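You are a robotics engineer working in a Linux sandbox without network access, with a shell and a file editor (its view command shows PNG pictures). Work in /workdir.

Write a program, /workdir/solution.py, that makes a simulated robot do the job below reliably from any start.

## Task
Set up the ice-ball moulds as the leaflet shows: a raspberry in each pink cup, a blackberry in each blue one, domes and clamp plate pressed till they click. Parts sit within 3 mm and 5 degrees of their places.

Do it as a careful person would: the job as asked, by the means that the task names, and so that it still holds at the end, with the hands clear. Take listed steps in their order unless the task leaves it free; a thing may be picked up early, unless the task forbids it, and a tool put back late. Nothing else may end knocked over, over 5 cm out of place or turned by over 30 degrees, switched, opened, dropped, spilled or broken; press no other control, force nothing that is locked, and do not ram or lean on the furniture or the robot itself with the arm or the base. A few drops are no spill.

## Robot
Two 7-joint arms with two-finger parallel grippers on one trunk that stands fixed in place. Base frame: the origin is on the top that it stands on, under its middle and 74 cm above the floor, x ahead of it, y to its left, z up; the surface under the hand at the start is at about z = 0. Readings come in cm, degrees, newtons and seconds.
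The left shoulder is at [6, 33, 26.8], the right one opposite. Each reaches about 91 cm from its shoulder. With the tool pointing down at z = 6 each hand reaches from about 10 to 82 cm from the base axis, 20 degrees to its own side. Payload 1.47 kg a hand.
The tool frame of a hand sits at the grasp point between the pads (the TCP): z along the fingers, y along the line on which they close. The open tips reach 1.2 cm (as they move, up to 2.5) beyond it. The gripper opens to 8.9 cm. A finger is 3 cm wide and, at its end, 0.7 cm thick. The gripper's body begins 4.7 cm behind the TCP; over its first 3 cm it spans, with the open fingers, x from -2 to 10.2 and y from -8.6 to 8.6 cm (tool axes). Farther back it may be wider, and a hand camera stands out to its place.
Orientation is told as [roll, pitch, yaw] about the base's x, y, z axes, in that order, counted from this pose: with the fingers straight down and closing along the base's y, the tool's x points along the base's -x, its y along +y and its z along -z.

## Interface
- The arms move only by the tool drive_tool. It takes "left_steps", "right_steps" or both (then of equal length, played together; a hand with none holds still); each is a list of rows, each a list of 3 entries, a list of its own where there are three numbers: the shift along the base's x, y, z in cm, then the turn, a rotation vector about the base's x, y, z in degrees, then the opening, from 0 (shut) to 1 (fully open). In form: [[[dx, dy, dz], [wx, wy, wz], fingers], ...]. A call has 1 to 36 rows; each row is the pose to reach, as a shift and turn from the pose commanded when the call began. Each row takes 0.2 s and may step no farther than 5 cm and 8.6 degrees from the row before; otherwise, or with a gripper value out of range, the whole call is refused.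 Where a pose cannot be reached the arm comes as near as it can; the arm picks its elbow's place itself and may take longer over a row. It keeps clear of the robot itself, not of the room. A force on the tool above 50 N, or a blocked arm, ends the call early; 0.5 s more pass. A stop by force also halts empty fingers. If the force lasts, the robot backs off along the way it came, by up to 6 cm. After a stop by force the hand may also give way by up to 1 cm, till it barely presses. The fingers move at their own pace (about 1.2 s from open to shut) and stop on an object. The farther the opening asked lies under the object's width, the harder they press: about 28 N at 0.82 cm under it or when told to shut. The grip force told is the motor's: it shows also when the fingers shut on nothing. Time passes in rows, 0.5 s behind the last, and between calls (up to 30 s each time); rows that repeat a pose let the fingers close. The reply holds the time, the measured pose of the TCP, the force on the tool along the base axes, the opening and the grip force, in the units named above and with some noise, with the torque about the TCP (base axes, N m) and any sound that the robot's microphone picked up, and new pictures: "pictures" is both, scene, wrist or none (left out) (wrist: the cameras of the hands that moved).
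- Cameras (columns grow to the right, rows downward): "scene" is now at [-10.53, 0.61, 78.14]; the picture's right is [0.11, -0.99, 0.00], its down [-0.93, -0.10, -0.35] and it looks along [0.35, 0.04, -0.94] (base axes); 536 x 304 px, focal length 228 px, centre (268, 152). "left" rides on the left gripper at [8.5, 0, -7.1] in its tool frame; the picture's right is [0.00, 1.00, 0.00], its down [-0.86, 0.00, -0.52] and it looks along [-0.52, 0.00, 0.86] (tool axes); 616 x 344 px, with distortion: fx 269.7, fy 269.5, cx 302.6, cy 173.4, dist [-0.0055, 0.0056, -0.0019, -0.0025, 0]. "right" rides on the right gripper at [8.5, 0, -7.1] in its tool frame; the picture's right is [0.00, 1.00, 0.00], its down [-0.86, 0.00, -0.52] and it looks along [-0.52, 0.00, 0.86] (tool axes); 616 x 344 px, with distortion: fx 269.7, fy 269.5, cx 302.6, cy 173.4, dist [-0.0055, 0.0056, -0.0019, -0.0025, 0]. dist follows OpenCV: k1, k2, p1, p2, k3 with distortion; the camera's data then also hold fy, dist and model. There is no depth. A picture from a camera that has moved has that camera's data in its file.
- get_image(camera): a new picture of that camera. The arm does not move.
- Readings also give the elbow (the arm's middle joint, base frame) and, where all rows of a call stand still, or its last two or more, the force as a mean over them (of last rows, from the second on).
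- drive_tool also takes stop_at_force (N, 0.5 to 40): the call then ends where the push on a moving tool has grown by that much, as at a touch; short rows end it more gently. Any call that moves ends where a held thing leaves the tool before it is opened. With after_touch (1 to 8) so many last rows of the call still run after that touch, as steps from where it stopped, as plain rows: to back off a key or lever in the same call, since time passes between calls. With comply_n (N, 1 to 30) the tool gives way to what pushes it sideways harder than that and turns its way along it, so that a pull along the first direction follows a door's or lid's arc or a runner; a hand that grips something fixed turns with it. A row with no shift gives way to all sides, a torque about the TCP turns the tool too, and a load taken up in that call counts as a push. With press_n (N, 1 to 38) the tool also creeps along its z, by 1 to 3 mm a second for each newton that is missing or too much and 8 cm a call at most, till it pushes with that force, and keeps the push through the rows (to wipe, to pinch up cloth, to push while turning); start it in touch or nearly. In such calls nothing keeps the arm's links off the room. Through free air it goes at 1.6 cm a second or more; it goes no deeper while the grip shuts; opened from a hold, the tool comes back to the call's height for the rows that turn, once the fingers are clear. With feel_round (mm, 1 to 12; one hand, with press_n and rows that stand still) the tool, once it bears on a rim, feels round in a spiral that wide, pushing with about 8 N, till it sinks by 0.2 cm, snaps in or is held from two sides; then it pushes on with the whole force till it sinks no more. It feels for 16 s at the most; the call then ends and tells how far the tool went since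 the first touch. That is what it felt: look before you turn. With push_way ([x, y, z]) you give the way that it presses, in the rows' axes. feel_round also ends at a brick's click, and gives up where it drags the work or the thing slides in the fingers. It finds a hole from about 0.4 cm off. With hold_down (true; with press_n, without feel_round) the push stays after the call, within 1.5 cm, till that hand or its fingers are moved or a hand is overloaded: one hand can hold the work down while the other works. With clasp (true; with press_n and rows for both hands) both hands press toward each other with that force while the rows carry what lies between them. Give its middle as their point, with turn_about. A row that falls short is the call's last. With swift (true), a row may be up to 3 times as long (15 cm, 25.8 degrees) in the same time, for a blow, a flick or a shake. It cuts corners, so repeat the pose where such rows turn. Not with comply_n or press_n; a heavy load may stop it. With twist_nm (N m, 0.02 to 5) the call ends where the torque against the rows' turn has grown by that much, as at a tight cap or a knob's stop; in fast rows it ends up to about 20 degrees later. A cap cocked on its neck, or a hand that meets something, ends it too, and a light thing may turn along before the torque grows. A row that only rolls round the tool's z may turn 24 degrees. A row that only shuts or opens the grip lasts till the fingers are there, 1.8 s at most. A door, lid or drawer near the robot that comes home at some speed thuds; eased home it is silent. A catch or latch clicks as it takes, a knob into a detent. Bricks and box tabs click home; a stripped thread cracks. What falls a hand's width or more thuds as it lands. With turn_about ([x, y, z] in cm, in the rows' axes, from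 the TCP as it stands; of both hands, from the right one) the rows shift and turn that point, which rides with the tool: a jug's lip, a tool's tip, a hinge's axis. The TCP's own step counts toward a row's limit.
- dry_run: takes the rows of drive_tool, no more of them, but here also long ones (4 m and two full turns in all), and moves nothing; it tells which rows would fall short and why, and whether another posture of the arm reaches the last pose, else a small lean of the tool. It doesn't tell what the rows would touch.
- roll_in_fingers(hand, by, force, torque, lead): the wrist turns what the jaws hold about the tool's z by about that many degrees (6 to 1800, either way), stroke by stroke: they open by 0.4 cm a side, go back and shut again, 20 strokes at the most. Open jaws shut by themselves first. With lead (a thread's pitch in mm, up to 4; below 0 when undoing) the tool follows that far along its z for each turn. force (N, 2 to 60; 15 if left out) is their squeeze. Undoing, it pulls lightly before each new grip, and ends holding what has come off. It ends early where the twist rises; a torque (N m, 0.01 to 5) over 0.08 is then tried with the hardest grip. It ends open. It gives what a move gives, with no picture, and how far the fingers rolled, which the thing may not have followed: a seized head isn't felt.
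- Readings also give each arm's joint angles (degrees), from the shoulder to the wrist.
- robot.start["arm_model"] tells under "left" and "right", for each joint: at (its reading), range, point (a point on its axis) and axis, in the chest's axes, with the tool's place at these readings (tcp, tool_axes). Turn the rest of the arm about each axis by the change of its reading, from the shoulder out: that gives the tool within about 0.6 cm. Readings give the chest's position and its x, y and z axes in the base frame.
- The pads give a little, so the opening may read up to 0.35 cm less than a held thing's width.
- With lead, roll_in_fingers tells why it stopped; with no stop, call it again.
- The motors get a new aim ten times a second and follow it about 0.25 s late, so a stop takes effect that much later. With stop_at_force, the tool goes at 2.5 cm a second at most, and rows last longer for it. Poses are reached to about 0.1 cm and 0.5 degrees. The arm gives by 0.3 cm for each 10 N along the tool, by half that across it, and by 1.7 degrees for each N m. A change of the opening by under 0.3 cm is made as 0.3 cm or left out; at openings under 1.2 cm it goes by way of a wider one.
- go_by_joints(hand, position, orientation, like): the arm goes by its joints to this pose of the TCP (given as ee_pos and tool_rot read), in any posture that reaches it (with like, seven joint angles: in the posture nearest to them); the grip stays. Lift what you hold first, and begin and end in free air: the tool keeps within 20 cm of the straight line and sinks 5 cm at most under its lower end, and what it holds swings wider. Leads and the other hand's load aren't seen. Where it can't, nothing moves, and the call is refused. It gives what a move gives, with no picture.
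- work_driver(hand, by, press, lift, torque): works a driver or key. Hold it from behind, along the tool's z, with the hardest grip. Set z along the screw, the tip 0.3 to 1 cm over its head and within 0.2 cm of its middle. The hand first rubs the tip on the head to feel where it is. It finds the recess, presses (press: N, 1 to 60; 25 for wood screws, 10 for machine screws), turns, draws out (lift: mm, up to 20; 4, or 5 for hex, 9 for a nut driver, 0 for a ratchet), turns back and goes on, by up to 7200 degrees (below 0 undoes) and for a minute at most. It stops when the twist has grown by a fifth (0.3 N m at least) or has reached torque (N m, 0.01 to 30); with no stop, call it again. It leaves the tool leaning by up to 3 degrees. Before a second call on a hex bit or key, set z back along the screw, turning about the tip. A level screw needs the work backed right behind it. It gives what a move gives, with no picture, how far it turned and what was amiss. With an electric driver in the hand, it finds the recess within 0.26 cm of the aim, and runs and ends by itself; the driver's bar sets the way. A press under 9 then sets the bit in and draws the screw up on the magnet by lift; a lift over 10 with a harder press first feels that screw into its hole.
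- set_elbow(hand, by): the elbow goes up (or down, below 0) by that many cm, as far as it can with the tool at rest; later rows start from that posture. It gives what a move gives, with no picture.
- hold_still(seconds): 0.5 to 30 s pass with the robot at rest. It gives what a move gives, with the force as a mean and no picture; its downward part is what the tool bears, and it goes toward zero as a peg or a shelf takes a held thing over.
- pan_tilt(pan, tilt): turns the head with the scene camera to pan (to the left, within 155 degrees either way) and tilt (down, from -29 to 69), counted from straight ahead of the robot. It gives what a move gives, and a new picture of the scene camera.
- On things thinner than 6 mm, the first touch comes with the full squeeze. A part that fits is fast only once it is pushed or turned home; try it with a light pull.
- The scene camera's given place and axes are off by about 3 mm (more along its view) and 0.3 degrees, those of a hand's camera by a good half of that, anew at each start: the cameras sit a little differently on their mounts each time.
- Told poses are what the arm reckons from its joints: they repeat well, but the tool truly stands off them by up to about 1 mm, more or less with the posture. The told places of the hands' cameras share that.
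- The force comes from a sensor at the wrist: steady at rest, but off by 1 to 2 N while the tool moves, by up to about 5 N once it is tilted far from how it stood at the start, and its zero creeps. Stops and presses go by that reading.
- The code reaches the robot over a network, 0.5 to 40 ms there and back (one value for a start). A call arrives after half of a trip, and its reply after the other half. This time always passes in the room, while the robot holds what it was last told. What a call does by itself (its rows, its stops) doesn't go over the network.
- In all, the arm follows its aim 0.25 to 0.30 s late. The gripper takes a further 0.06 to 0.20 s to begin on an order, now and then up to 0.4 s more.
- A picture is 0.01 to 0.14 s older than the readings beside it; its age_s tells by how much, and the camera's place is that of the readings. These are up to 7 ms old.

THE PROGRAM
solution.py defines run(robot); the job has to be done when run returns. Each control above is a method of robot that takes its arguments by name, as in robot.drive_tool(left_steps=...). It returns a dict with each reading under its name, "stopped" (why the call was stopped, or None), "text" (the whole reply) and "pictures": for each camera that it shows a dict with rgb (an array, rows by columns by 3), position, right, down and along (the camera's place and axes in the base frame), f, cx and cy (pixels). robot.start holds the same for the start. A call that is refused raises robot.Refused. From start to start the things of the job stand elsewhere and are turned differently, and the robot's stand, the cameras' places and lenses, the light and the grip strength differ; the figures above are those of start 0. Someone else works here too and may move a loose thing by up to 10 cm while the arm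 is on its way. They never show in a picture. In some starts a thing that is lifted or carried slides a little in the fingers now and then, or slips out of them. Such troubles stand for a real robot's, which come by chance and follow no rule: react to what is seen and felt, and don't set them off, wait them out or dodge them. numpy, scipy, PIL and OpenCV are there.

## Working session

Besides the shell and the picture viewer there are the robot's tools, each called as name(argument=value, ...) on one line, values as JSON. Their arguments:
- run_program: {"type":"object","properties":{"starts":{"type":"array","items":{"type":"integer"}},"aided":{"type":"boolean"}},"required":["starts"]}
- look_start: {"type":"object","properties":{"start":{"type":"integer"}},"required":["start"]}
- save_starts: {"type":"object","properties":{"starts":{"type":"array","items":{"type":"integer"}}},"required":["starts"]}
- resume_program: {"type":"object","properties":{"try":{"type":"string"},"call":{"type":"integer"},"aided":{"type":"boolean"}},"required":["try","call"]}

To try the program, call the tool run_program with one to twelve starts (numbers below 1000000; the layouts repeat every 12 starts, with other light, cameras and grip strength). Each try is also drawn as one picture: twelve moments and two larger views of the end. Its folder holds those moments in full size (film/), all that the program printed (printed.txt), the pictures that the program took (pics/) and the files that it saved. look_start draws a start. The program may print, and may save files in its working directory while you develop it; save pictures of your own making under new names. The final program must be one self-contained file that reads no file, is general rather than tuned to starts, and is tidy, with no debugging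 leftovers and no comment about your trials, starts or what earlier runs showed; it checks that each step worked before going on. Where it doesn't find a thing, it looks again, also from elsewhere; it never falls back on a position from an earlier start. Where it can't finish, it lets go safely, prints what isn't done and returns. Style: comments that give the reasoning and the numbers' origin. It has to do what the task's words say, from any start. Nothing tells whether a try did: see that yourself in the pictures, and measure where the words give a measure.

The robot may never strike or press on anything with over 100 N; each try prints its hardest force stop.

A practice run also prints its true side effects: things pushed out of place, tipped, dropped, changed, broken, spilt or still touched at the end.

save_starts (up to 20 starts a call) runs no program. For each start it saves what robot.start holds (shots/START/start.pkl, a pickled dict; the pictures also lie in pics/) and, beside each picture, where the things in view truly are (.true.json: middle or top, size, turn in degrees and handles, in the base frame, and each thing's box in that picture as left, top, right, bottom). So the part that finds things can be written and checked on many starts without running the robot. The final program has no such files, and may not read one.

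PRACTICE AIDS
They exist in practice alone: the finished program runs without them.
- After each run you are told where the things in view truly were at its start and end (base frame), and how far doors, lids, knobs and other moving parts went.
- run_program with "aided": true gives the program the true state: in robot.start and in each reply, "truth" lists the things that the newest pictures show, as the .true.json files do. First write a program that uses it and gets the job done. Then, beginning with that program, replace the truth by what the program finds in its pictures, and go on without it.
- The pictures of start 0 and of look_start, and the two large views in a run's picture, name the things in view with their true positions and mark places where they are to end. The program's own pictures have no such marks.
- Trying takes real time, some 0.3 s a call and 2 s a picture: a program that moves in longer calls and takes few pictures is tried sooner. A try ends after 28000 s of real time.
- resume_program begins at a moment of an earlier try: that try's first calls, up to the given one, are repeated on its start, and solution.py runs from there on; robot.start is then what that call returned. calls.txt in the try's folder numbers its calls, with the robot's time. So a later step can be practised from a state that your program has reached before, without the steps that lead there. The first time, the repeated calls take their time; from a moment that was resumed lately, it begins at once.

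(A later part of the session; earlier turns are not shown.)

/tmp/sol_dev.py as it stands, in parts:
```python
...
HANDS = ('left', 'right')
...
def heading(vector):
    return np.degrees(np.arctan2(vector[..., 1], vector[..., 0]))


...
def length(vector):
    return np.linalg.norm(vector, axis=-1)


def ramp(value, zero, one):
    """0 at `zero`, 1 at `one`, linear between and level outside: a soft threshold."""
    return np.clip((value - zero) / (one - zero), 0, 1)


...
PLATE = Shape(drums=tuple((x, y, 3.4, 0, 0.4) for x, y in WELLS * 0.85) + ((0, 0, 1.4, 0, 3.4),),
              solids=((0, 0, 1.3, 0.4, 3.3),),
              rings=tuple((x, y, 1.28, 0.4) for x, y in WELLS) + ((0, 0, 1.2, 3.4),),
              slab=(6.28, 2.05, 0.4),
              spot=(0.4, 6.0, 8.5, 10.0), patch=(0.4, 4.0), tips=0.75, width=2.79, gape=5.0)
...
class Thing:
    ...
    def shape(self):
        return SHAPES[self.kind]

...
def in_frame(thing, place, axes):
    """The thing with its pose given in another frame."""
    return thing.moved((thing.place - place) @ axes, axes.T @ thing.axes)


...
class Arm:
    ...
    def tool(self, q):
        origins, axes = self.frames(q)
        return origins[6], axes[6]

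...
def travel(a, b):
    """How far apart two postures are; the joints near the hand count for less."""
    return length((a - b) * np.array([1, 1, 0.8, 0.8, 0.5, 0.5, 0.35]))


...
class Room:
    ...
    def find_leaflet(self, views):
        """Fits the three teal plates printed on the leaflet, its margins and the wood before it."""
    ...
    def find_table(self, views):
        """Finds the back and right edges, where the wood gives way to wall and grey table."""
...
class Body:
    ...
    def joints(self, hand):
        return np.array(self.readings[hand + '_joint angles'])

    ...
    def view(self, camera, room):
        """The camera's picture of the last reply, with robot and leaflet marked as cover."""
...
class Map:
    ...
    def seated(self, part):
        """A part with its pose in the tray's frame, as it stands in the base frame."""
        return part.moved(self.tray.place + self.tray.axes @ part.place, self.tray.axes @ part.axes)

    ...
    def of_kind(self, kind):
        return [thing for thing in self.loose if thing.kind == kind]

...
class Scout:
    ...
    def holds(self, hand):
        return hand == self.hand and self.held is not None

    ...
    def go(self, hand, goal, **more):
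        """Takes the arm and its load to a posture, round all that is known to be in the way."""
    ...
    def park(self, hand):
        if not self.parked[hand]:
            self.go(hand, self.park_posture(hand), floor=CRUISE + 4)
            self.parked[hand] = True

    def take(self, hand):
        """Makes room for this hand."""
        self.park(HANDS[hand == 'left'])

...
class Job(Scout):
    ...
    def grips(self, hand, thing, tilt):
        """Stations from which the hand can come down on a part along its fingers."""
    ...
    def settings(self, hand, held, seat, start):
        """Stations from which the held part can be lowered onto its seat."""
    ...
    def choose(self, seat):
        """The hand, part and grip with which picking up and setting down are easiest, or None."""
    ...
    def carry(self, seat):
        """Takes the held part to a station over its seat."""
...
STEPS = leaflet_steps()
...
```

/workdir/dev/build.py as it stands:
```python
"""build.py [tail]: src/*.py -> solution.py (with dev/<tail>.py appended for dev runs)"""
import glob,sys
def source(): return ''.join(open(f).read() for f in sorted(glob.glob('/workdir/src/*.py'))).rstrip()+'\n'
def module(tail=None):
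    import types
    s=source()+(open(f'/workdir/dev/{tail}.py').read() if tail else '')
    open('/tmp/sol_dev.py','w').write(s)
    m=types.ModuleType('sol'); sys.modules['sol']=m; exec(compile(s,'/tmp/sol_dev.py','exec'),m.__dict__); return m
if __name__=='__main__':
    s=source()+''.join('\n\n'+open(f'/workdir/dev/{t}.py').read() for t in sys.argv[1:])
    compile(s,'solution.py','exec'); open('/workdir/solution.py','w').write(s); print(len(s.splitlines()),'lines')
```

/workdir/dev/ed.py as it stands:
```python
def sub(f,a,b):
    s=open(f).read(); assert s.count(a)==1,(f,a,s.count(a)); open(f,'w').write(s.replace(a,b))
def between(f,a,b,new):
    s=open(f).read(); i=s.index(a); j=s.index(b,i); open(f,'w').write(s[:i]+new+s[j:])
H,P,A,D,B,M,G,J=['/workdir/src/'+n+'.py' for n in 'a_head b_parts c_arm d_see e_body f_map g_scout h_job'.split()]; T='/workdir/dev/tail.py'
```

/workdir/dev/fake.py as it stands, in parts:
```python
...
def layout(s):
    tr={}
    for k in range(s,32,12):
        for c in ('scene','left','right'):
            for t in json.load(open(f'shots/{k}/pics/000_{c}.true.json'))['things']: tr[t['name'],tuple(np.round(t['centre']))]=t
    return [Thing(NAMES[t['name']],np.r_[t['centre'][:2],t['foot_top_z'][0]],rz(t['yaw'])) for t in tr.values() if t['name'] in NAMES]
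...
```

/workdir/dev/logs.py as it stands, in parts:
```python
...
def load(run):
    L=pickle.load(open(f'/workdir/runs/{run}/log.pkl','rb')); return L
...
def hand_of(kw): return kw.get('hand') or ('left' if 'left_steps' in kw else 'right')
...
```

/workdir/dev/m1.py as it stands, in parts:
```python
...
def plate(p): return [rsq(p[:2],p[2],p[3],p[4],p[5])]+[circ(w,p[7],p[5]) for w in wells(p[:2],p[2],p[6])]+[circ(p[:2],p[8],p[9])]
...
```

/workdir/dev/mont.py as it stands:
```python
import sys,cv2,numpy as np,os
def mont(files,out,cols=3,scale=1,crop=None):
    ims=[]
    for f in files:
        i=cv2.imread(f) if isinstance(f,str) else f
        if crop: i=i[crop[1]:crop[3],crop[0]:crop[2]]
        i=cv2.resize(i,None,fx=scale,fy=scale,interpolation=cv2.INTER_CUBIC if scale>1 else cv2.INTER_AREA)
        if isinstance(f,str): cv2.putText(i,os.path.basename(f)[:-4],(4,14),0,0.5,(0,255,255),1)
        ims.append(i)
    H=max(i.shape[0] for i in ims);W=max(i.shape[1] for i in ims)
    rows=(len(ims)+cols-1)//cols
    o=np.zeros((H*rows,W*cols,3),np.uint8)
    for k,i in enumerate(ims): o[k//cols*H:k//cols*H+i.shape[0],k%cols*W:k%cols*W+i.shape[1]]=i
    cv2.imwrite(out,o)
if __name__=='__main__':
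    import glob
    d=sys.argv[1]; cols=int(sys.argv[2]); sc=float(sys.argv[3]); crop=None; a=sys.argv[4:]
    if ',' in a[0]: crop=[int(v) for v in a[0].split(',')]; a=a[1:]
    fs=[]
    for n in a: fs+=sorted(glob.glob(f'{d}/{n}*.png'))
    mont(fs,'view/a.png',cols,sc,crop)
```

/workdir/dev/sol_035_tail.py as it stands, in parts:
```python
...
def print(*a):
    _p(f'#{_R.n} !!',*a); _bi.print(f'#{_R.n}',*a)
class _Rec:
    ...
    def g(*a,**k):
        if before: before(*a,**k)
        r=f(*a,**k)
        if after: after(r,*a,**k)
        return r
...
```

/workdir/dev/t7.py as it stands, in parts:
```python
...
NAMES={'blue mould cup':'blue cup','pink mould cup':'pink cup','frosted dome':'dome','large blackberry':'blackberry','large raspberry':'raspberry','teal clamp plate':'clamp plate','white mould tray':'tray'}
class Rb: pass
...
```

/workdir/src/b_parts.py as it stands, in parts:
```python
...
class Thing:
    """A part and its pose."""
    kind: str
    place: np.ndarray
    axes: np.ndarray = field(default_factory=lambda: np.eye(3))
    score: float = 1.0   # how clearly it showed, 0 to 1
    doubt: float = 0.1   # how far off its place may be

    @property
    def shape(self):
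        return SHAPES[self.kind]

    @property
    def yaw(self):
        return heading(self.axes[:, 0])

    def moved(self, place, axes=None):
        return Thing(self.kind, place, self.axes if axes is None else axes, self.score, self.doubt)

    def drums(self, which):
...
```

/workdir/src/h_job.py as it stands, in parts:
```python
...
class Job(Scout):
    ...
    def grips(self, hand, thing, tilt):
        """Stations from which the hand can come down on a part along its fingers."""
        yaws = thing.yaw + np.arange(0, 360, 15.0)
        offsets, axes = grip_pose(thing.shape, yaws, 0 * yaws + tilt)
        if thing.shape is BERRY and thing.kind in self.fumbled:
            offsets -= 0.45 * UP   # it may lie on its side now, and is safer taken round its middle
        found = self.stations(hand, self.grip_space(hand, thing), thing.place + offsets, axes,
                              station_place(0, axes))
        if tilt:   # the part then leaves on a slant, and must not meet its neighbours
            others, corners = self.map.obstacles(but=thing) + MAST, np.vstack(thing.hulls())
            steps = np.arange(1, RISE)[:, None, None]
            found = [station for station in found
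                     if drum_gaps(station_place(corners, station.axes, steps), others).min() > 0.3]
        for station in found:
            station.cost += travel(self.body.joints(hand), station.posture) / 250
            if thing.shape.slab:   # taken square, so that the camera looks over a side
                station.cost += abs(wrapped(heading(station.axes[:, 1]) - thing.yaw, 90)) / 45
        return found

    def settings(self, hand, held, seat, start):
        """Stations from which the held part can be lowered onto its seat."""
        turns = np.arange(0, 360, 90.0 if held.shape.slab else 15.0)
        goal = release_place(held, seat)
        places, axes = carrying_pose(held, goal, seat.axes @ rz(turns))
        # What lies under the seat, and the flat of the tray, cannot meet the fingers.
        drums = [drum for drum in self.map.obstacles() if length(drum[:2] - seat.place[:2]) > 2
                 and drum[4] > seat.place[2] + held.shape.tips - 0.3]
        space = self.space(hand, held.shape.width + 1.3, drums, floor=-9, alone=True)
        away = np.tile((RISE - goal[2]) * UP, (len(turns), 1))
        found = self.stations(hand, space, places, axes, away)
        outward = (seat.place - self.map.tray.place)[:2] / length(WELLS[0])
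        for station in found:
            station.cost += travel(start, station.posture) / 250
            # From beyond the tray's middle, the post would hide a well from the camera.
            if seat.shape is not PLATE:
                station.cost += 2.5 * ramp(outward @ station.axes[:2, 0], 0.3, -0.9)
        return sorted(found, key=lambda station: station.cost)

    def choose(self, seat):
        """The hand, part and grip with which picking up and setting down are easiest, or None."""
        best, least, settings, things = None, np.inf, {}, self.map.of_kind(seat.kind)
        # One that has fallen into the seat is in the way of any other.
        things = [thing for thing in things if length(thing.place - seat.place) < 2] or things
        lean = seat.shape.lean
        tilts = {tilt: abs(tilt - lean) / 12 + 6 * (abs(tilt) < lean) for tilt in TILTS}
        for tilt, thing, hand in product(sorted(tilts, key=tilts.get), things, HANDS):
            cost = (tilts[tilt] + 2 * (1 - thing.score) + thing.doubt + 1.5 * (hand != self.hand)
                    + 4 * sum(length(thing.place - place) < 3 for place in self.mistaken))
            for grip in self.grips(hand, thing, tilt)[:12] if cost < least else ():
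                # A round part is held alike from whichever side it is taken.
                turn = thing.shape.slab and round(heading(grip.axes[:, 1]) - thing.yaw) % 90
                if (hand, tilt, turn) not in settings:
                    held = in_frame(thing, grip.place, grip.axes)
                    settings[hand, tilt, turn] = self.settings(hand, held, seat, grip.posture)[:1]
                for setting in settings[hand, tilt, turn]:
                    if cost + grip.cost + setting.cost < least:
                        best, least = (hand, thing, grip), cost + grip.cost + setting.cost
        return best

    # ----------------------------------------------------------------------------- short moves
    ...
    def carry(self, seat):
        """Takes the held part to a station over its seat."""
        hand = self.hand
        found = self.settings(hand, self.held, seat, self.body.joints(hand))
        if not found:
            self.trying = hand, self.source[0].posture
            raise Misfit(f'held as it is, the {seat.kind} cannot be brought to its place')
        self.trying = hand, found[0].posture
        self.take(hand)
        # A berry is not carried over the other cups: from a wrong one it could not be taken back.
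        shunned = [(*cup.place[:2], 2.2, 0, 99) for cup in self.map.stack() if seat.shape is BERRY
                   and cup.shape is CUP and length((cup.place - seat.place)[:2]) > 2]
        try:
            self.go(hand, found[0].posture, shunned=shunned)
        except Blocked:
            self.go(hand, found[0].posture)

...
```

```bash
cd /workdir && cat dev/t7.py | head -40; cat dev/v1.py | head -50; python3 dev/logs.py 037_start50 show 218 240; python3 dev/logs.py 037_start50 pics 2 1 244 253 264 287
```

```text
import sys,pickle,time,json; sys.path.insert(0,'dev')
import build; S=build.module(); globals().update({k:v for k,v in S.__dict__.items() if k[0]!='_'})
from mont import mont
NAMES={'blue mould cup':'blue cup','pink mould cup':'pink cup','frosted dome':'dome','large blackberry':'blackberry','large raspberry':'raspberry','teal clamp plate':'clamp plate','white mould tray':'tray'}
class Rb: pass
def overlay(v,things,sc=1.5):
    im=cv2.resize(np.uint8(v.rgb[...,::-1]),None,fx=sc,fy=sc,interpolation=cv2.INTER_CUBIC)
    P,_=visible_edges(v,things)
    for u in v.project(P[v.shows(P)]): cv2.circle(im,tuple(np.int32((u+.5)*sc)),1,(0,255,0),-1)
    return im
if __name__=='__main__':
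  S.TRAY_SURE=0.3; out=[]
  for s in range(32):
    rb=Rb(); rb.start=st=pickle.load(open(f'shots/{s}/start.pkl','rb')); b=Body(rb); m=Map()
    m.room.find_leaflet([b.view(c,m.room) for c in st['pictures']]); V=[b.view(c,m.room) for c in ('scene','left','right')]; m.room.find_table(V)
    tr={(t['name'],tuple(t['centre'])):t for c in ('scene','left','right') for t in json.load(open(f'shots/{s}/pics/000_{c}.true.json'))['things']}.values()
    T=[t for t in tr if 'tray' in t['name']][0]; line=[]
    for v in V:
        for g in candidates(v,m.room,'tray'):
            t,sh=m.fit_tray(v,g,2.,9); line.append('%.2f/%.2f e%.1f,%.0f'%(g.score,sh,length(t.place[:2]-T['centre'][:2]),wrapped(t.yaw-T['yaw'],90)))
        line.append('|')
    print(s,*line)
exec(open('dev/logs.py').read().split("if __name__=='__main__' and")[0])
import re
_B={}
def body_at(L,n):
    if id(L) not in _B:
        rb=Rb(); rb.start=full(L[0][2]); b=Body(rb); _B[id(L)]=(b,L)
        for h in HANDS: b.hand_view(h)
    b=_B[id(L)][0]; b.readings=full(L[n][2]); return b
def zoom(v,things,sc=3,half=(105,85),col=(0,255,0),gain=1.6):
    c=v.project(things[0].place+1.8*UP); x0,y0=np.int32(c-half)
    im=cv2.warpAffine(np.uint8(np.clip(255*(v.rgb[...,::-1]/255)**(1/gain),0,255)),np.float32([[sc,0,-sc*x0+(sc-1)/2],[0,sc,-sc*y0+(sc-1)/2]]),(2*half[0]*sc,2*half[1]*sc),flags=cv2.INTER_CUBIC)
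    for th in things:
        P,_=visible_edges(v,[th])
        for u in v.project(P[v.shows(P)]): cv2.circle(im,tuple(np.int32((u-(x0,y0)+.5)*sc)),1,col,-1)
    return im
def true_near_tool(L,n,b,h,kind=None):
    T=[(t,th) for t,th in truth_things(L[n][2]) if th.kind!='tray' and (kind is None or kind in th.kind)]
    return min(T,key=lambda x:length(x[1].place-b.pose(h)[0]))
if __name__=='__main__' and len(sys.argv)>1:
    ims=[]
    for a in sys.argv[1:]:
        run,ns=a.split(':'); L=load(run)
        for n in map(int,ns.split(',')):
            b=body_at(L,n); h=hand_of(L[n][1]); v=b.view(h,Room()); t,th=true_near_tool(L,n,b,h); print(t)
            ims.append(zoom(v,[th]))
    mont(ims,'view/a.png',3,0.85)
218 drive r t391.4 rows 1 d[0. 0. 0.] ask 2.06 {} -> [34.21, 46.63, 4.21] F [0.4, 0.6, 0.0] w 2.11 0.6  
219 drive r t392.6 rows 2 d[0. 0. 0.] ask 2.70 {} -> [34.22, 46.63, 4.2] F [0.4, 0.7, 0.0] w 2.72 0.1  
220 drive r t394.2 rows 4 d[0. 0. 0.] ask 2.01 {} -> [34.21, 46.63, 4.2] F [0.3, 0.8, -0.2] w 2.07 1.4  
221 drive r t396.6 rows 9 d[-2.29 -8.93  9.32] ask 2.01 {} -> [31.89, 37.68, 13.56] F [0.3, 0.8, -0.2] w 2.07 1.7  
222 go_by r t399.5  {} -> [68.44, 5.86, 50.65] F [1.4, 1.0, 1.7] w 2.07 1.3  
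223 go_by r t401.1  {} -> [61.32, -39.24, 78.24] F [1.8, 1.2, 1.6] w 2.07 1.3  
224 go_by r t403.7  {} -> [34.37, -33.17, 19.6] F [0.8, 0.7, 0.8] w 2.01 0.1 thud 
225 go_by r t406.4  {} -> [11.22, -1.44, 21.82] F [0.4, 1.0, -0.9] w 2.01 0.0  
226 go_by r t407.8  {} -> [19.38, 0.85, 13.06] F [0.0, 0.6, -1.2] w 2.01 0.0  
227 drive r t408.6 rows 1 d[0. 0. 0.] ask 2.01 {'pictures': 'wrist'} -> [19.29, 0.86, 13.12] F [0.1, 0.5, -1.0] w 2.01 0.0  
228 drive r t409.4 rows 1 d[0. 0. 0.] ask 2.01 {} -> [19.3, 0.86, 13.13] F [0.0, 0.5, -1.2] w 2.01 0.0  
229 drive r t410.2 rows 1 d[0. 0. 0.] ask 2.01 {} -> [19.3, 0.86, 13.12] F [0.1, 0.6, -1.2] w 2.01 0.0  
230 drive r t411.0 rows 1 d[0. 0. 0.] ask 2.01 {} -> [19.3, 0.86, 13.12] F [0.0, 0.7, -1.1] w 2.01 0.1  
231 drive r t411.8 rows 1 d[0. 0. 0.] ask 2.01 {} -> [19.3, 0.86, 13.12] F [0.0, 0.6, -0.9] w 2.01 0.1  
232 drive r t412.5 rows 1 d[0. 0. 0.] ask 2.01 {} -> [19.3, 0.86, 13.12] F [0.0, 0.7, -1.1] w 2.01 0.0  
233 drive r t413.3 rows 1 d[0. 0. 0.] ask 2.01 {} -> [19.3, 0.86, 13.12] F [0.1, 0.6, -1.1] w 2.01 0.0  
234 drive r t414.1 rows 1 d[0. 0. 0.] ask 2.01 {} -> [19.3, 0.86, 13.12] F [0.0, 0.6, -1.3] w 2.01 0.0  
235 drive r t415.9 rows 1 d[0. 0. 0.] ask 8.88 {} -> [19.3, 0.86, 13.12] F [0.2, 0.6, -1.1] w 8.84 0.1  
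236 drive r t416.7 rows 1 d[0. 0. 0.] ask 8.88 {'pictures': 'wrist'} -> [19.3, 0.86, 13.12] F [0.1, 0.5, -1.2] w 8.84 0.2  
237 pan_t r t417.9  {'pan': 0, 'tilt': 66} -> [19.3, 0.86, 13.12] F [0.0, 0.5, -1.1] w 8.84 0.0  
238 drive r t419.8 rows 1 d[0. 0. 0.] ask 8.88 {} -> [19.3, 0.86, 13.12] F [0.0, 0.5, -1.2] w 8.84 0.1  
239 go_by r t420.8  {} -> [23.57, 7.28, 17.52] F [0.1, 0.6, -0.8] w 8.84 0.1  
240 go_by r t422.1  {} -> [42.14, 8.84, 21.72] F [0.5, 0.9, 0.8] w 8.84 0.1  
```

View /workdir/view/a.png

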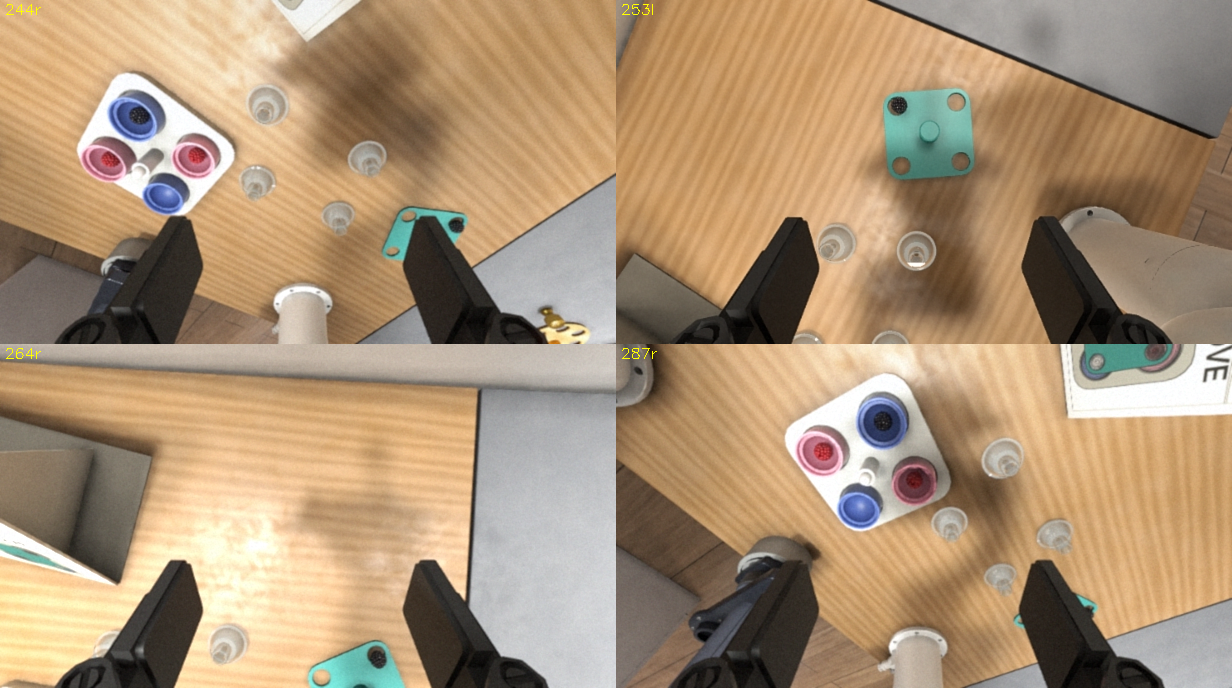

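```bash
cd /workdir && ls runs | sed 's/_start.*//' | uniq -c | tail -15; grep -H -E "left the tool|not in the fingers" runs/0[23]*/printed.txt | cut -c1-170
```

```text
      1 023
     12 024
      1 025
      1 026
      1 027
      1 028
      1 029
      1 030
      1 031
      1 032
      1 033
     12 034
     12 035
      1 036
     12 037
runs/021_start0/printed.txt:   #350 go_by  [32.52, -28.28, 12.62] F [-0.2, 0.8, 1.0] w 1.87 stopped=stopped (right hand): the held thing left the tool; the commanded pose
runs/021_start0/printed.txt:clamp plate: the clamp plate is not in the fingers
runs/021_start10/printed.txt:raspberry: the raspberry is not in the fingers
runs/021_start3/printed.txt:blue cup: the blue cup is not in the fingers
runs/021_start3/printed.txt:blue cup: the blue cup is not in the fingers
runs/021_start5/printed.txt:   #264 drive  [10.74, 17.65, 3.83] F [0.3, 0.1, 0.0] w 2.33 stopped=stopped in row 4 (right hand): the held thing left the tool; the commande
runs/021_start5/printed.txt:blackberry: the blackberry is not in the fingers
runs/021_start9/printed.txt:   #548 drive  [64.34, -35.42, 12.49] F [0.4, -0.3, 0.1] w 1.89 stopped=stopped in row 7 (right hand): the held thing left the tool; the comma
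runs/021_start9/printed.txt:clamp plate: the clamp plate is not in the fingers
runs/024_start14/printed.txt:#20 pink cup: the pink cup is not in the fingers
runs/024_start16/printed.txt:#65 blue cup: the blue cup is not in the fingers
runs/034_start26/printed.txt:#189 raspberry: the right arm was stopped on its way: stopped (right hand): the held thing left the tool; the commanded pose is now the measu
runs/034_start26/printed.txt:#233 raspberry: the raspberry is not in the fingers
runs/034_start29/printed.txt:#46 blue cup: the blue cup is not in the fingers
runs/035_start43/printed.txt:#91 blue cup: the blue cup is not in the fingers
runs/037_start49/printed.txt:#348 clamp plate: the clamp plate is not in the fingers
runs/037_start50/printed.txt:#234 blackberry: the blackberry is not in the fingers
runs/037_start57/printed.txt:#67 blue cup: the right arm was stopped on its way: stopped (right hand): the held thing left the tool; the commanded pose is now the measure
runs/037_start57/printed.txt:#138 pink cup: the left arm was stopped on its way: stopped (left hand): the held thing left the tool; the commanded pose is now the measured
runs/037_start58/printed.txt:#348 clamp plate: the right arm was stopped on its way: stopped (right hand): the held thing left the tool; the commanded pose is now the mea
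```

```bash
cd /workdir && grep -E '!!|===' runs/037_start57/detail.txt | cut -c1-200 | head -50
```

```text
#21 t=41 === pink cup [4.3 4.3 0.4]
#46 t=91 === blue cup [-4.3  4.3  0.4]
#67 !! blue cup: the right arm was stopped on its way: stopped (right hand): the held thing left the tool; the commanded pose is now the measured one
#76 !! blue cup: the fingers did not close on the blue cup as they should
#84 !! blue cup: the blue cup is not between the fingers
#93 !! blue cup: the fingers did not close on the blue cup as they should
#102 !! blue cup: the fingers did not close on the blue cup as they should
#129 t=249 === pink cup [-4.3 -4.3  0.4]
#138 !! pink cup: the left arm was stopped on its way: stopped (left hand): the held thing left the tool; the commanded pose is now the measured one
#154 !! pink cup: there is no room for the hand at the pink cup
#161 !! pink cup: no hand has room to bring a pink cup to its place
#168 !! pink cup: no hand has room to bring a pink cup to its place
#175 !! pink cup: no hand has room to bring a pink cup to its place
#182 !! pink cup: no hand has room to bring a pink cup to its place
#189 !! pink cup: no hand has room to bring a pink cup to its place
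#196 !! pink cup: no hand has room to bring a pink cup to its place
#203 !! pink cup: no hand has room to bring a pink cup to its place
#210 !! pink cup: no hand has room to bring a pink cup to its place
#210 !! Stopped, as the pink cup could not be put in its place.  Not done: pink cup, blue cup, raspberry, blackberry, raspberry, blackberry, dome, dome, dome, dome, clamp plate.
#214 !! END t=390 cpu 52
```

```bash
cd /workdir
cat > dev/s1.py <<'E'
exec(open('dev/logs.py').read().split("if __name__=='__main__' and len")[0])
for run in ['024_start14','024_start16','034_start26','034_start29','035_start43','037_start49','037_start50','037_start57','037_start58']:
    L=load(run); prev={}
    for n,(name,kw,r) in enumerate(L):
        if isinstance(r,str) or n==0: continue
        h=hand_of(kw); f=r[h+'_finger_force']; p=prev.get(h)
        if p and ('thud' in str(r.get('heard')) or 'left the tool' in str(r.get('stopped'))):
            T=None
            for m in range(n,len(L)):
                if not isinstance(L[m][2],str) and L[m][2].get('truth') and L[m][2].get('pictures'): T=L[m][2]['truth']; break
            odd=[(t['name'][:10],t['centre'],t.get('tilt',0)) for t in T if t['name'] in NAMES and 'tray' not in t['name'] and length(np.array(t['centre'][:2])-r[h+'_ee_pos'][:2])<9]
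            print(run,n,name[:5],p[h+'_ee_pos'],'->',r[h+'_ee_pos'],'f',p[h+'_finger_force'],f,r.get('heard'),bool(r.get('stopped')),odd[:3])
        prev[h]=r
E
python3 dev/s1.py
```

```text
024_start14 20 drive [36.56, 30.9, 3.83] -> [38.15, 30.89, 9.73] f 27.8 0.1 None True [('pink mould', [37.1, 30.9, 1.8], 0)]
024_start16 65 drive [34.55, 31.23, 3.74] -> [36.22, 32.92, 13.07] f 23.0 0.0 None True [('blue mould', [32.2, 32.0, 1.8], 0)]
034_start26 189 go_by [29.94, 31.2, 15.55] -> [31.67, 25.96, 22.24] f 1.9 0.0 thud True []
034_start29 46 drive [23.82, -2.91, 3.47] -> [23.83, -2.84, 11.38] f 27.3 0.0 None True [('blue mould', [25.9, -3.6, 1.8], 0)]
035_start43 91 drive [3.38, 20.42, 3.8] -> [4.64, 18.33, 13.07] f 22.9 0.1 None True [('blue mould', [2.8, 16.4, 1.8], 0)]
037_start49 348 drive [58.14, -43.83, 3.22] -> [58.08, -43.87, 9.13] f 22.9 0.1 None True [('teal clamp', [58.1, -43.8, 1.7], 0)]
037_start50 224 go_by [61.32, -39.24, 78.24] -> [34.37, -33.17, 19.6] f 1.3 0.1 thud False [('teal clamp', [34.3, -39.7, 1.7], 0)]
037_start57 67 go_by [15.91, -0.89, 19.48] -> [25.8, -3.7, 13.11] f 22.0 0.1 None True [('pink mould', [30.7, -10.4, 2.2], 0), ('blue mould', [25.7, -3.6, 2.9], 17)]
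037_start57 138 go_by [14.32, 2.4, 13.11] -> [19.64, -3.29, 15.26] f 23.1 0.2 None True [('pink mould', [19.7, -3.7, 3.4], 0), ('blue mould', [25.7, -3.4, 2.2], 0)]
037_start58 348 go_by [25.88, -56.51, 12.5] -> [37.54, -32.82, 12.61] f 23.9 0.2 None True [('teal clamp', [37.4, -39.1, 1.7], 0)]
```

```bash
cd /workdir && cat > dev/s2.py <<'E'
exec(open('dev/logs.py').read().split("if __name__=='__main__' and len")[0])
import glob
rows=[]
for pat in sys.argv[1:]:
  for d in sorted(glob.glob(f'runs/{pat}_start*')):
    run=d[5:]; L=load(run); cur=None; prev={}
    for n,(name,kw,r) in enumerate(L):
        if isinstance(r,str) or n==0: continue
        h=hand_of(kw); p=prev.get(h)
        if name=='go_by_joints' and p and (cur or p[h+'_finger_force']>0.6 and p[h+'_gripper_width']<6.2):
            cur=cur or dict(run=run,n=n,w=p[h+'_gripper_width'],P=[p[h+'_ee_pos']],t0=p['time_s'],tilt=0)
            cur['P'].append(r[h+'_ee_pos']); cur['t1']=r['time_s']
            A=Rotation.from_euler('xyz',r[h+'_tool_rot'],degrees=True).as_matrix(); cur['tilt']=max(cur['tilt'],np.degrees(np.arccos(A[2,2])))
        elif cur: rows.append(cur); cur=None
        prev[h]=r
for c in rows:
    P=np.array(c['P']); c['len']=length(np.diff(P,axis=0)).sum(); c['dir']=length(P[-1]-P[0]); c['top']=P[:,2].max(); c['T']=c['t1']-c['t0']
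print(len(rows),'top pct',np.percentile([c['top'] for c in rows],[50,75,90,95,99]),'T',np.percentile([c['T'] for c in rows],[50,75,90,95,99]).round(1),'detour',np.percentile([c['len']-c['dir'] for c in rows],[50,75,90,95,99]).round(0))
for c in sorted(rows,key=lambda c:-c['top'])[:25]: print(c['run'],c['n'],c['w'],len(c['P'])-1,f"top {c['top']:.0f} len {c['len']:.0f} direct {c['dir']:.0f} T {c['T']:.0f} tilt {c['tilt']:.0f}",np.round(c['P'][0][:2]),np.round(c['P'][-1][:2]))
E
python3 dev/s2.py 035 037; cat dev/fake.py | head -70
```

```text
301 top pct [14.78 18.99 42.4  45.91 59.35] T [ 2.8  5.1  7.9 10.2 14.5] detour [  0.   8.  48.  86. 143.]
037_start50 222 2.07 5 top 78 len 231 direct 39 T 11 tilt 103 [32. 38.] [19.  1.]
035_start37 214 2.12 6 top 76 len 149 direct 39 T 12 tilt 102 [-0. 15.] [ 29. -10.]
035_start45 235 2.15 7 top 59 len 122 direct 34 T 12 tilt 90 [-7. 13.] [19. -9.]
037_start49 124 2.05 5 top 59 len 194 direct 36 T 12 tilt 50 [13. 13.] [40. -9.]
035_start45 281 2.03 11 top 57 len 165 direct 41 T 16 tilt 83 [-5. 14.] [ 23. -16.]
035_start45 192 2.03 5 top 57 len 124 direct 31 T 9 tilt 82 [ 2. 17.] [25. -4.]
037_start48 172 1.96 6 top 52 len 156 direct 33 T 12 tilt 78 [29. 46.] [23. 14.]
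037_start52 184 2.13 7 top 52 len 145 direct 26 T 14 tilt 69 [29. 46.] [25. 20.]
035_start38 212 2.16 4 top 51 len 115 direct 39 T 8 tilt 75 [32. 38.] [19.  1.]
037_start59 109 2.08 4 top 51 len 108 direct 37 T 8 tilt 30 [54. 47.] [42. 12.]
035_start45 110 5.81 10 top 46 len 155 direct 51 T 15 tilt 55 [-25.  -3.] [ 24. -17.]
035_start45 152 2.11 8 top 46 len 165 direct 40 T 14 tilt 54 [-1. 13.] [ 30. -11.]
035_start42 306 2.2 3 top 46 len 107 direct 34 T 6 tilt 15 [ 1. 14.] [35. 21.]
037_start55 167 2.09 3 top 46 len 93 direct 27 T 8 tilt 31 [24. 13.] [ 31. -13.]
037_start53 249 1.97 3 top 46 len 88 direct 35 T 8 tilt 30 [13.  9.] [ 30. -22.]
035_start37 137 2.12 14 top 46 len 179 direct 36 T 20 tilt 57 [13. 13.] [ 41. -10.]
035_start43 142 2.04 3 top 46 len 95 direct 32 T 7 tilt 30 [23. 19.] [ 31. -13.]
037_start49 89 5.8 2 top 46 len 107 direct 41 T 6 tilt 15 [ -6. -18.] [ 35. -16.]
035_start37 106 5.8 2 top 46 len 107 direct 41 T 6 tilt 15 [ -6. -18.] [ 35. -16.]
035_start43 238 2.12 4 top 46 len 136 direct 25 T 8 tilt 54 [29. 13.] [ 23. -11.]
037_start51 84 5.8 7 top 46 len 153 direct 5 T 14 tilt 56 [ 30. -23.] [ 35. -25.]
037_start54 323 2.2 2 top 46 len 106 direct 34 T 5 tilt 5 [ 1. 14.] [35. 21.]
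035_start39 238 1.91 3 top 46 len 94 direct 46 T 9 tilt 34 [12. 16.] [ 35. -24.]
035_start41 261 2.11 3 top 46 len 95 direct 38 T 10 tilt 30 [20. 14.] [ 30. -22.]
037_start51 227 2.05 1 top 46 len 37 direct 37 T 2 tilt 30 [ 18. -26.] [ 35. -24.]
"""kinematic stand-in for planner tests: no pictures; the map is filled from truth"""
exec(open('dev/t7.py').read().split("if __name__")[0])
def layout(s):
    tr={}
    for k in range(s,32,12):
        for c in ('scene','left','right'):
            for t in json.load(open(f'shots/{k}/pics/000_{c}.true.json'))['things']: tr[t['name'],tuple(np.round(t['centre']))]=t
    return [Thing(NAMES[t['name']],np.r_[t['centre'][:2],t['foot_top_z'][0]],rz(t['yaw'])) for t in tr.values() if t['name'] in NAMES]
for s in map(int,sys.argv[1:]):
    rb=Rb(); rb.start=st=pickle.load(open(f'shots/{s}/start.pkl','rb')); J=Job(rb); b=J.body; m=J.map; t0=time.time()
    m.room.find_leaflet([b.view(c,m.room) for c in st['pictures']]); m.room.find_table([b.view(c,m.room) for c in ('scene','left','right')])
    L=layout(s); m.tray=[t for t in L if t.kind=='tray'][0]; m.loose=[t for t in L if t.kind!='tray']
    b.readings=dict(st); segs=[0]
    tl=[0]
    def swing(h,q):
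        if J.held: tl[0]=max(tl[0],np.degrees(np.arccos((b.arms[h].tool(np.linspace(b.joints(h),q,9))[1]@J.held.axes)[:,2,2].min().clip(-1,1))))
        b.readings[h+'_joint angles']=q; segs[0]+=1; return q
    b.swing=swing; print('start',s,end=' ')
    for h in HANDS: J.park(h)
    if 0:print('  park',[b.joints(h)[0] for h in HANDS],segs,'lookouts',[len(J.lookouts(h,m.room.grid(3,1.5).reshape(-1,3))) for h in HANDS],round(time.time()-t0,1)); out=[]
    out=[]
    for part in STEPS:
        if not m.of_kind(part.kind): m.laid.append(part); continue
        t0=time.time(); segs[0]=0
        try:
            seat=m.seated(part); h,th,g=J.choose(seat); J.hand=h; tl[0]=0; J.take(h); b.readings[h+'_gripper_width']=th.shape.gape; J.go(h,g.posture); n=segs[0]
            m.loose.remove(th); held=in_frame(th,g.place,g.axes); se=J.settings(h,held,seat,g.posture)[0]
            sh=[(*c.place[:2],2.2,0,99) for c in m.stack() if th.shape is BERRY and c.shape is CUP and length((c.place-seat.place)[:2])>2]
            J.held=held; J.go(h,se.posture,shunned=sh)
            out.append(f"{part.kind[:5]} {h[0]} t{np.degrees(np.arccos(-g.axes[2,2])):.0f} c{g.cost:.1f}/{se.cost:.1f} n{n}/{segs[0]-n} T{tl[0]:.0f}")
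        except Trouble as e: out.append(f'!!{e}')
        m.laid.append(part); J.held=None
    print('  ',' | '.join(o for o in out if '!!' in o or int(o.split('T')[-1])>25 or o[:5] in('raspb','black')))/workdir/dev/s2.py:13: RuntimeWarning: invalid value encountered in arccos
  A=Rotation.from_euler('xyz',r[h+'_tool_rot'],degrees=True).as_matrix(); cur['tilt']=max(cur['tilt'],np.degrees(np.arccos(A[2,2])))
```

```bash
cd /workdir && nproc && cat > dev/p2.py <<'E'
"""benchmark of loaded routes on the 12 layouts (kinematic stand-in)"""
exec(open('dev/fake.py').read().split("for s in map")[0])
def bench(s):
    rb=Rb(); rb.start=st=pickle.load(open(f'shots/{s}/start.pkl','rb')); J=Job(rb); b=J.body; m=J.map
    m.room.find_leaflet([b.view(c,m.room) for c in st['pictures']]); m.room.find_table([b.view(c,m.room) for c in ('scene','left','right')])
    L=layout(s%12); m.tray=[t for t in L if t.kind=='tray'][0]; m.loose=[t for t in L if t.kind!='tray']
    b.readings=dict(st); tr=[]
    def swing(h,q):
        if J.holds(h): tr.append(np.linspace(b.joints(h),q,12))
        b.readings[h+'_joint angles']=q; return q
    b.swing=swing
    for h in HANDS: J.park(h)
    out=[]
    for part in STEPS:
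        if not m.of_kind(part.kind): m.laid.append(part); continue
        try:
            seat=m.seated(part); h,th,g=J.choose(seat); J.hand=h; J.take(h); b.readings[h+'_gripper_width']=th.shape.gape; J.go(h,g.posture)
            m.loose.remove(th); J.held=held=in_frame(th,g.place,g.axes); J.source=(g,th); b.readings[h+'_gripper_width']=th.shape.width; tr.clear(); t0=time.process_time()
            J.carry(seat); t=time.process_time()-t0
            P,A=b.arms[h].tool(np.vstack(tr)); P=P+A@held.place; d=length(np.diff(P,axis=0))
            out.append((s,part.kind,h,len(tr),P[:,2].max(),d.sum(),length(P[-1]-P[0]),(d*P[1:,2]).sum()/100,np.degrees(np.arccos((A@held.axes)[:,2,2].min().clip(-1,1))),sum(np.abs(q[-1]-q[0]).max()/50+.8 for q in tr),t))
        except Trouble as e: print(s,part.kind,e)
        m.laid.append(part); J.held=None
    return out
if __name__=='__main__':
    from multiprocessing import Pool
    R=sum(Pool(4).map(bench,range(int(sys.argv[1]) if len(sys.argv)>1 else 12)),[]); X=np.array([r[3:] for r in R],float)
    print(len(R),'segs top len direct len*z tilt T cpu'); print('mean',X.mean(0).round(1)); print('p90 ',np.percentile(X,90,axis=0).round(1)); print('max ',X.max(0).round(1))
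    for r in sorted(R,key=lambda r:-r[7])[:10]: print(*r[:4],np.round(r[4:],0))
E
export OMP_NUM_THREADS=1 OPENBLAS_NUM_THREADS=1; time python3 dev/p2.py 12
```

```text
2
154 segs top len direct len*z tilt T cpu
mean [ 1.6 15.5 44.5 29.9  7.2 10.9  3.3  0.2]
p90  [ 3.  31.7 96.4 43.8 17.3 42.4  6.1  0.5]
max  [  4.   50.8 178.2  53.9  52.4  87.3  11.9   1.4]
4 raspberry left 3 [ 48. 170.  30.  52.  83.  10.   1.]
5 blackberry right 4 [ 51. 142.  38.  49.  47.  12.   1.]
9 blue cup right 4 [ 42. 152.  47.  47.  43.   8.   1.]
0 blue cup left 1 [ 37. 178.  41.  46.  61.   7.   0.]
10 raspberry right 3 [ 49. 127.  40.  43.  48.   9.   1.]
0 blackberry left 3 [ 46. 117.  53.  36.  25.   6.   1.]
9 raspberry left 4 [ 41. 123.  34.  33.  45.   9.   1.]
1 blackberry right 3 [ 42. 111.  39.  32.  31.   6.   0.]
3 blackberry right 3 [ 42. 105.  46.  31.  42.   9.   0.]
11 blackberry left 2 [ 43. 102.  30.  29.  35.   6.   1.]
real	1m52.017s
user	3m34.936s
sys	0m1.906s
```

```bash
cd /workdir && cp -r src /tmp/src_037 && cp -r src dev/src_037 && python3 - <<'E'
exec(open('/workdir/dev/ed.py').read())
sub(J,"    def settings(self, hand, held, seat, start):","    def settings(self, hand, held, seat):")
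between(J,"        for station in found:\n            station.cost += travel(start","    def choose",'''        for station in found:
            # From beyond the tray's middle, the post would hide a well from the camera.
            if seat.shape is not PLATE:
                station.cost += 2.5 * ramp(outward @ station.axes[:2, 0], 0.3, -0.9)
        return found

''')
between(J,"            for grip in self.grips(hand, thing, tilt)[:12]","        return best\n",'''            for grip in self.grips(hand, thing, tilt) if cost < least else ():
                # A round part is held alike from whichever side it is taken.
                turn = thing.shape.slab and round(heading(grip.axes[:, 1]) - thing.yaw) % 90
                if (hand, tilt, turn) not in settings:
                    held = in_frame(thing, grip.place, grip.axes)
                    settings[hand, tilt, turn] = self.settings(hand, held, seat)
                total = cost + grip.cost + min((setting.cost_from(grip.posture) for setting
                                                in settings[hand, tilt, turn]), default=np.inf)
                if total < least:
                    best, least = (hand, thing, grip), total
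''')
sub(J,'''    axes: np.ndarray


class Job''','''    axes: np.ndarray

    def cost_from(self, posture):
        """The cost with that of carrying a load here, which may slip on a long way."""
        return self.cost + travel(posture, self.posture) / 100


class Job''')
sub(J,"found = self.settings(hand, self.held, seat, self.body.joints(hand))","found = sorted(self.settings(hand, self.held, seat),\n                       key=lambda station: station.cost_from(self.body.joints(hand)))")
E
export OMP_NUM_THREADS=1 OPENBLAS_NUM_THREADS=1; sed -i 's/Pool(4)/Pool(2)/' dev/p2.py; time python3 dev/p2.py 12
```

```text
154 segs top len direct len*z tilt T cpu
mean [ 1.6 14.7 41.1 29.7  6.5  8.2  3.   0.1]
p90  [ 3.  26.8 79.  43.8 14.  28.7  5.6  0.4]
max  [  5.   82.6 191.2  56.4  93.7  88.    9.4   1.3]
5 raspberry left 2 [ 83. 191.  39.  94.  88.   5.   1.]
0 blackberry left 2 [ 62. 152.  47.  54.  65.   4.   0.]
9 blue cup right 4 [ 42. 152.  47.  47.  43.   8.   1.]
2 blackberry right 4 [ 47. 105.  39.  34.  20.   7.   1.]
9 raspberry left 4 [ 41. 123.  34.  33.  45.   9.   1.]
1 blackberry right 3 [ 42. 104.  39.  30.  33.   6.   0.]
11 blackberry left 2 [ 43. 102.  30.  29.  35.   6.   1.]
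9 blue cup right 4 [ 42. 114.  48.  29.  17.   7.   1.]
7 raspberry right 3 [ 42. 100.  29.  28.  40.   9.   0.]
5 blackberry right 3 [42. 91. 36. 26. 44.  9.  0.]
real	1m59.925s
user	3m53.607s
sys	0m2.055s
```

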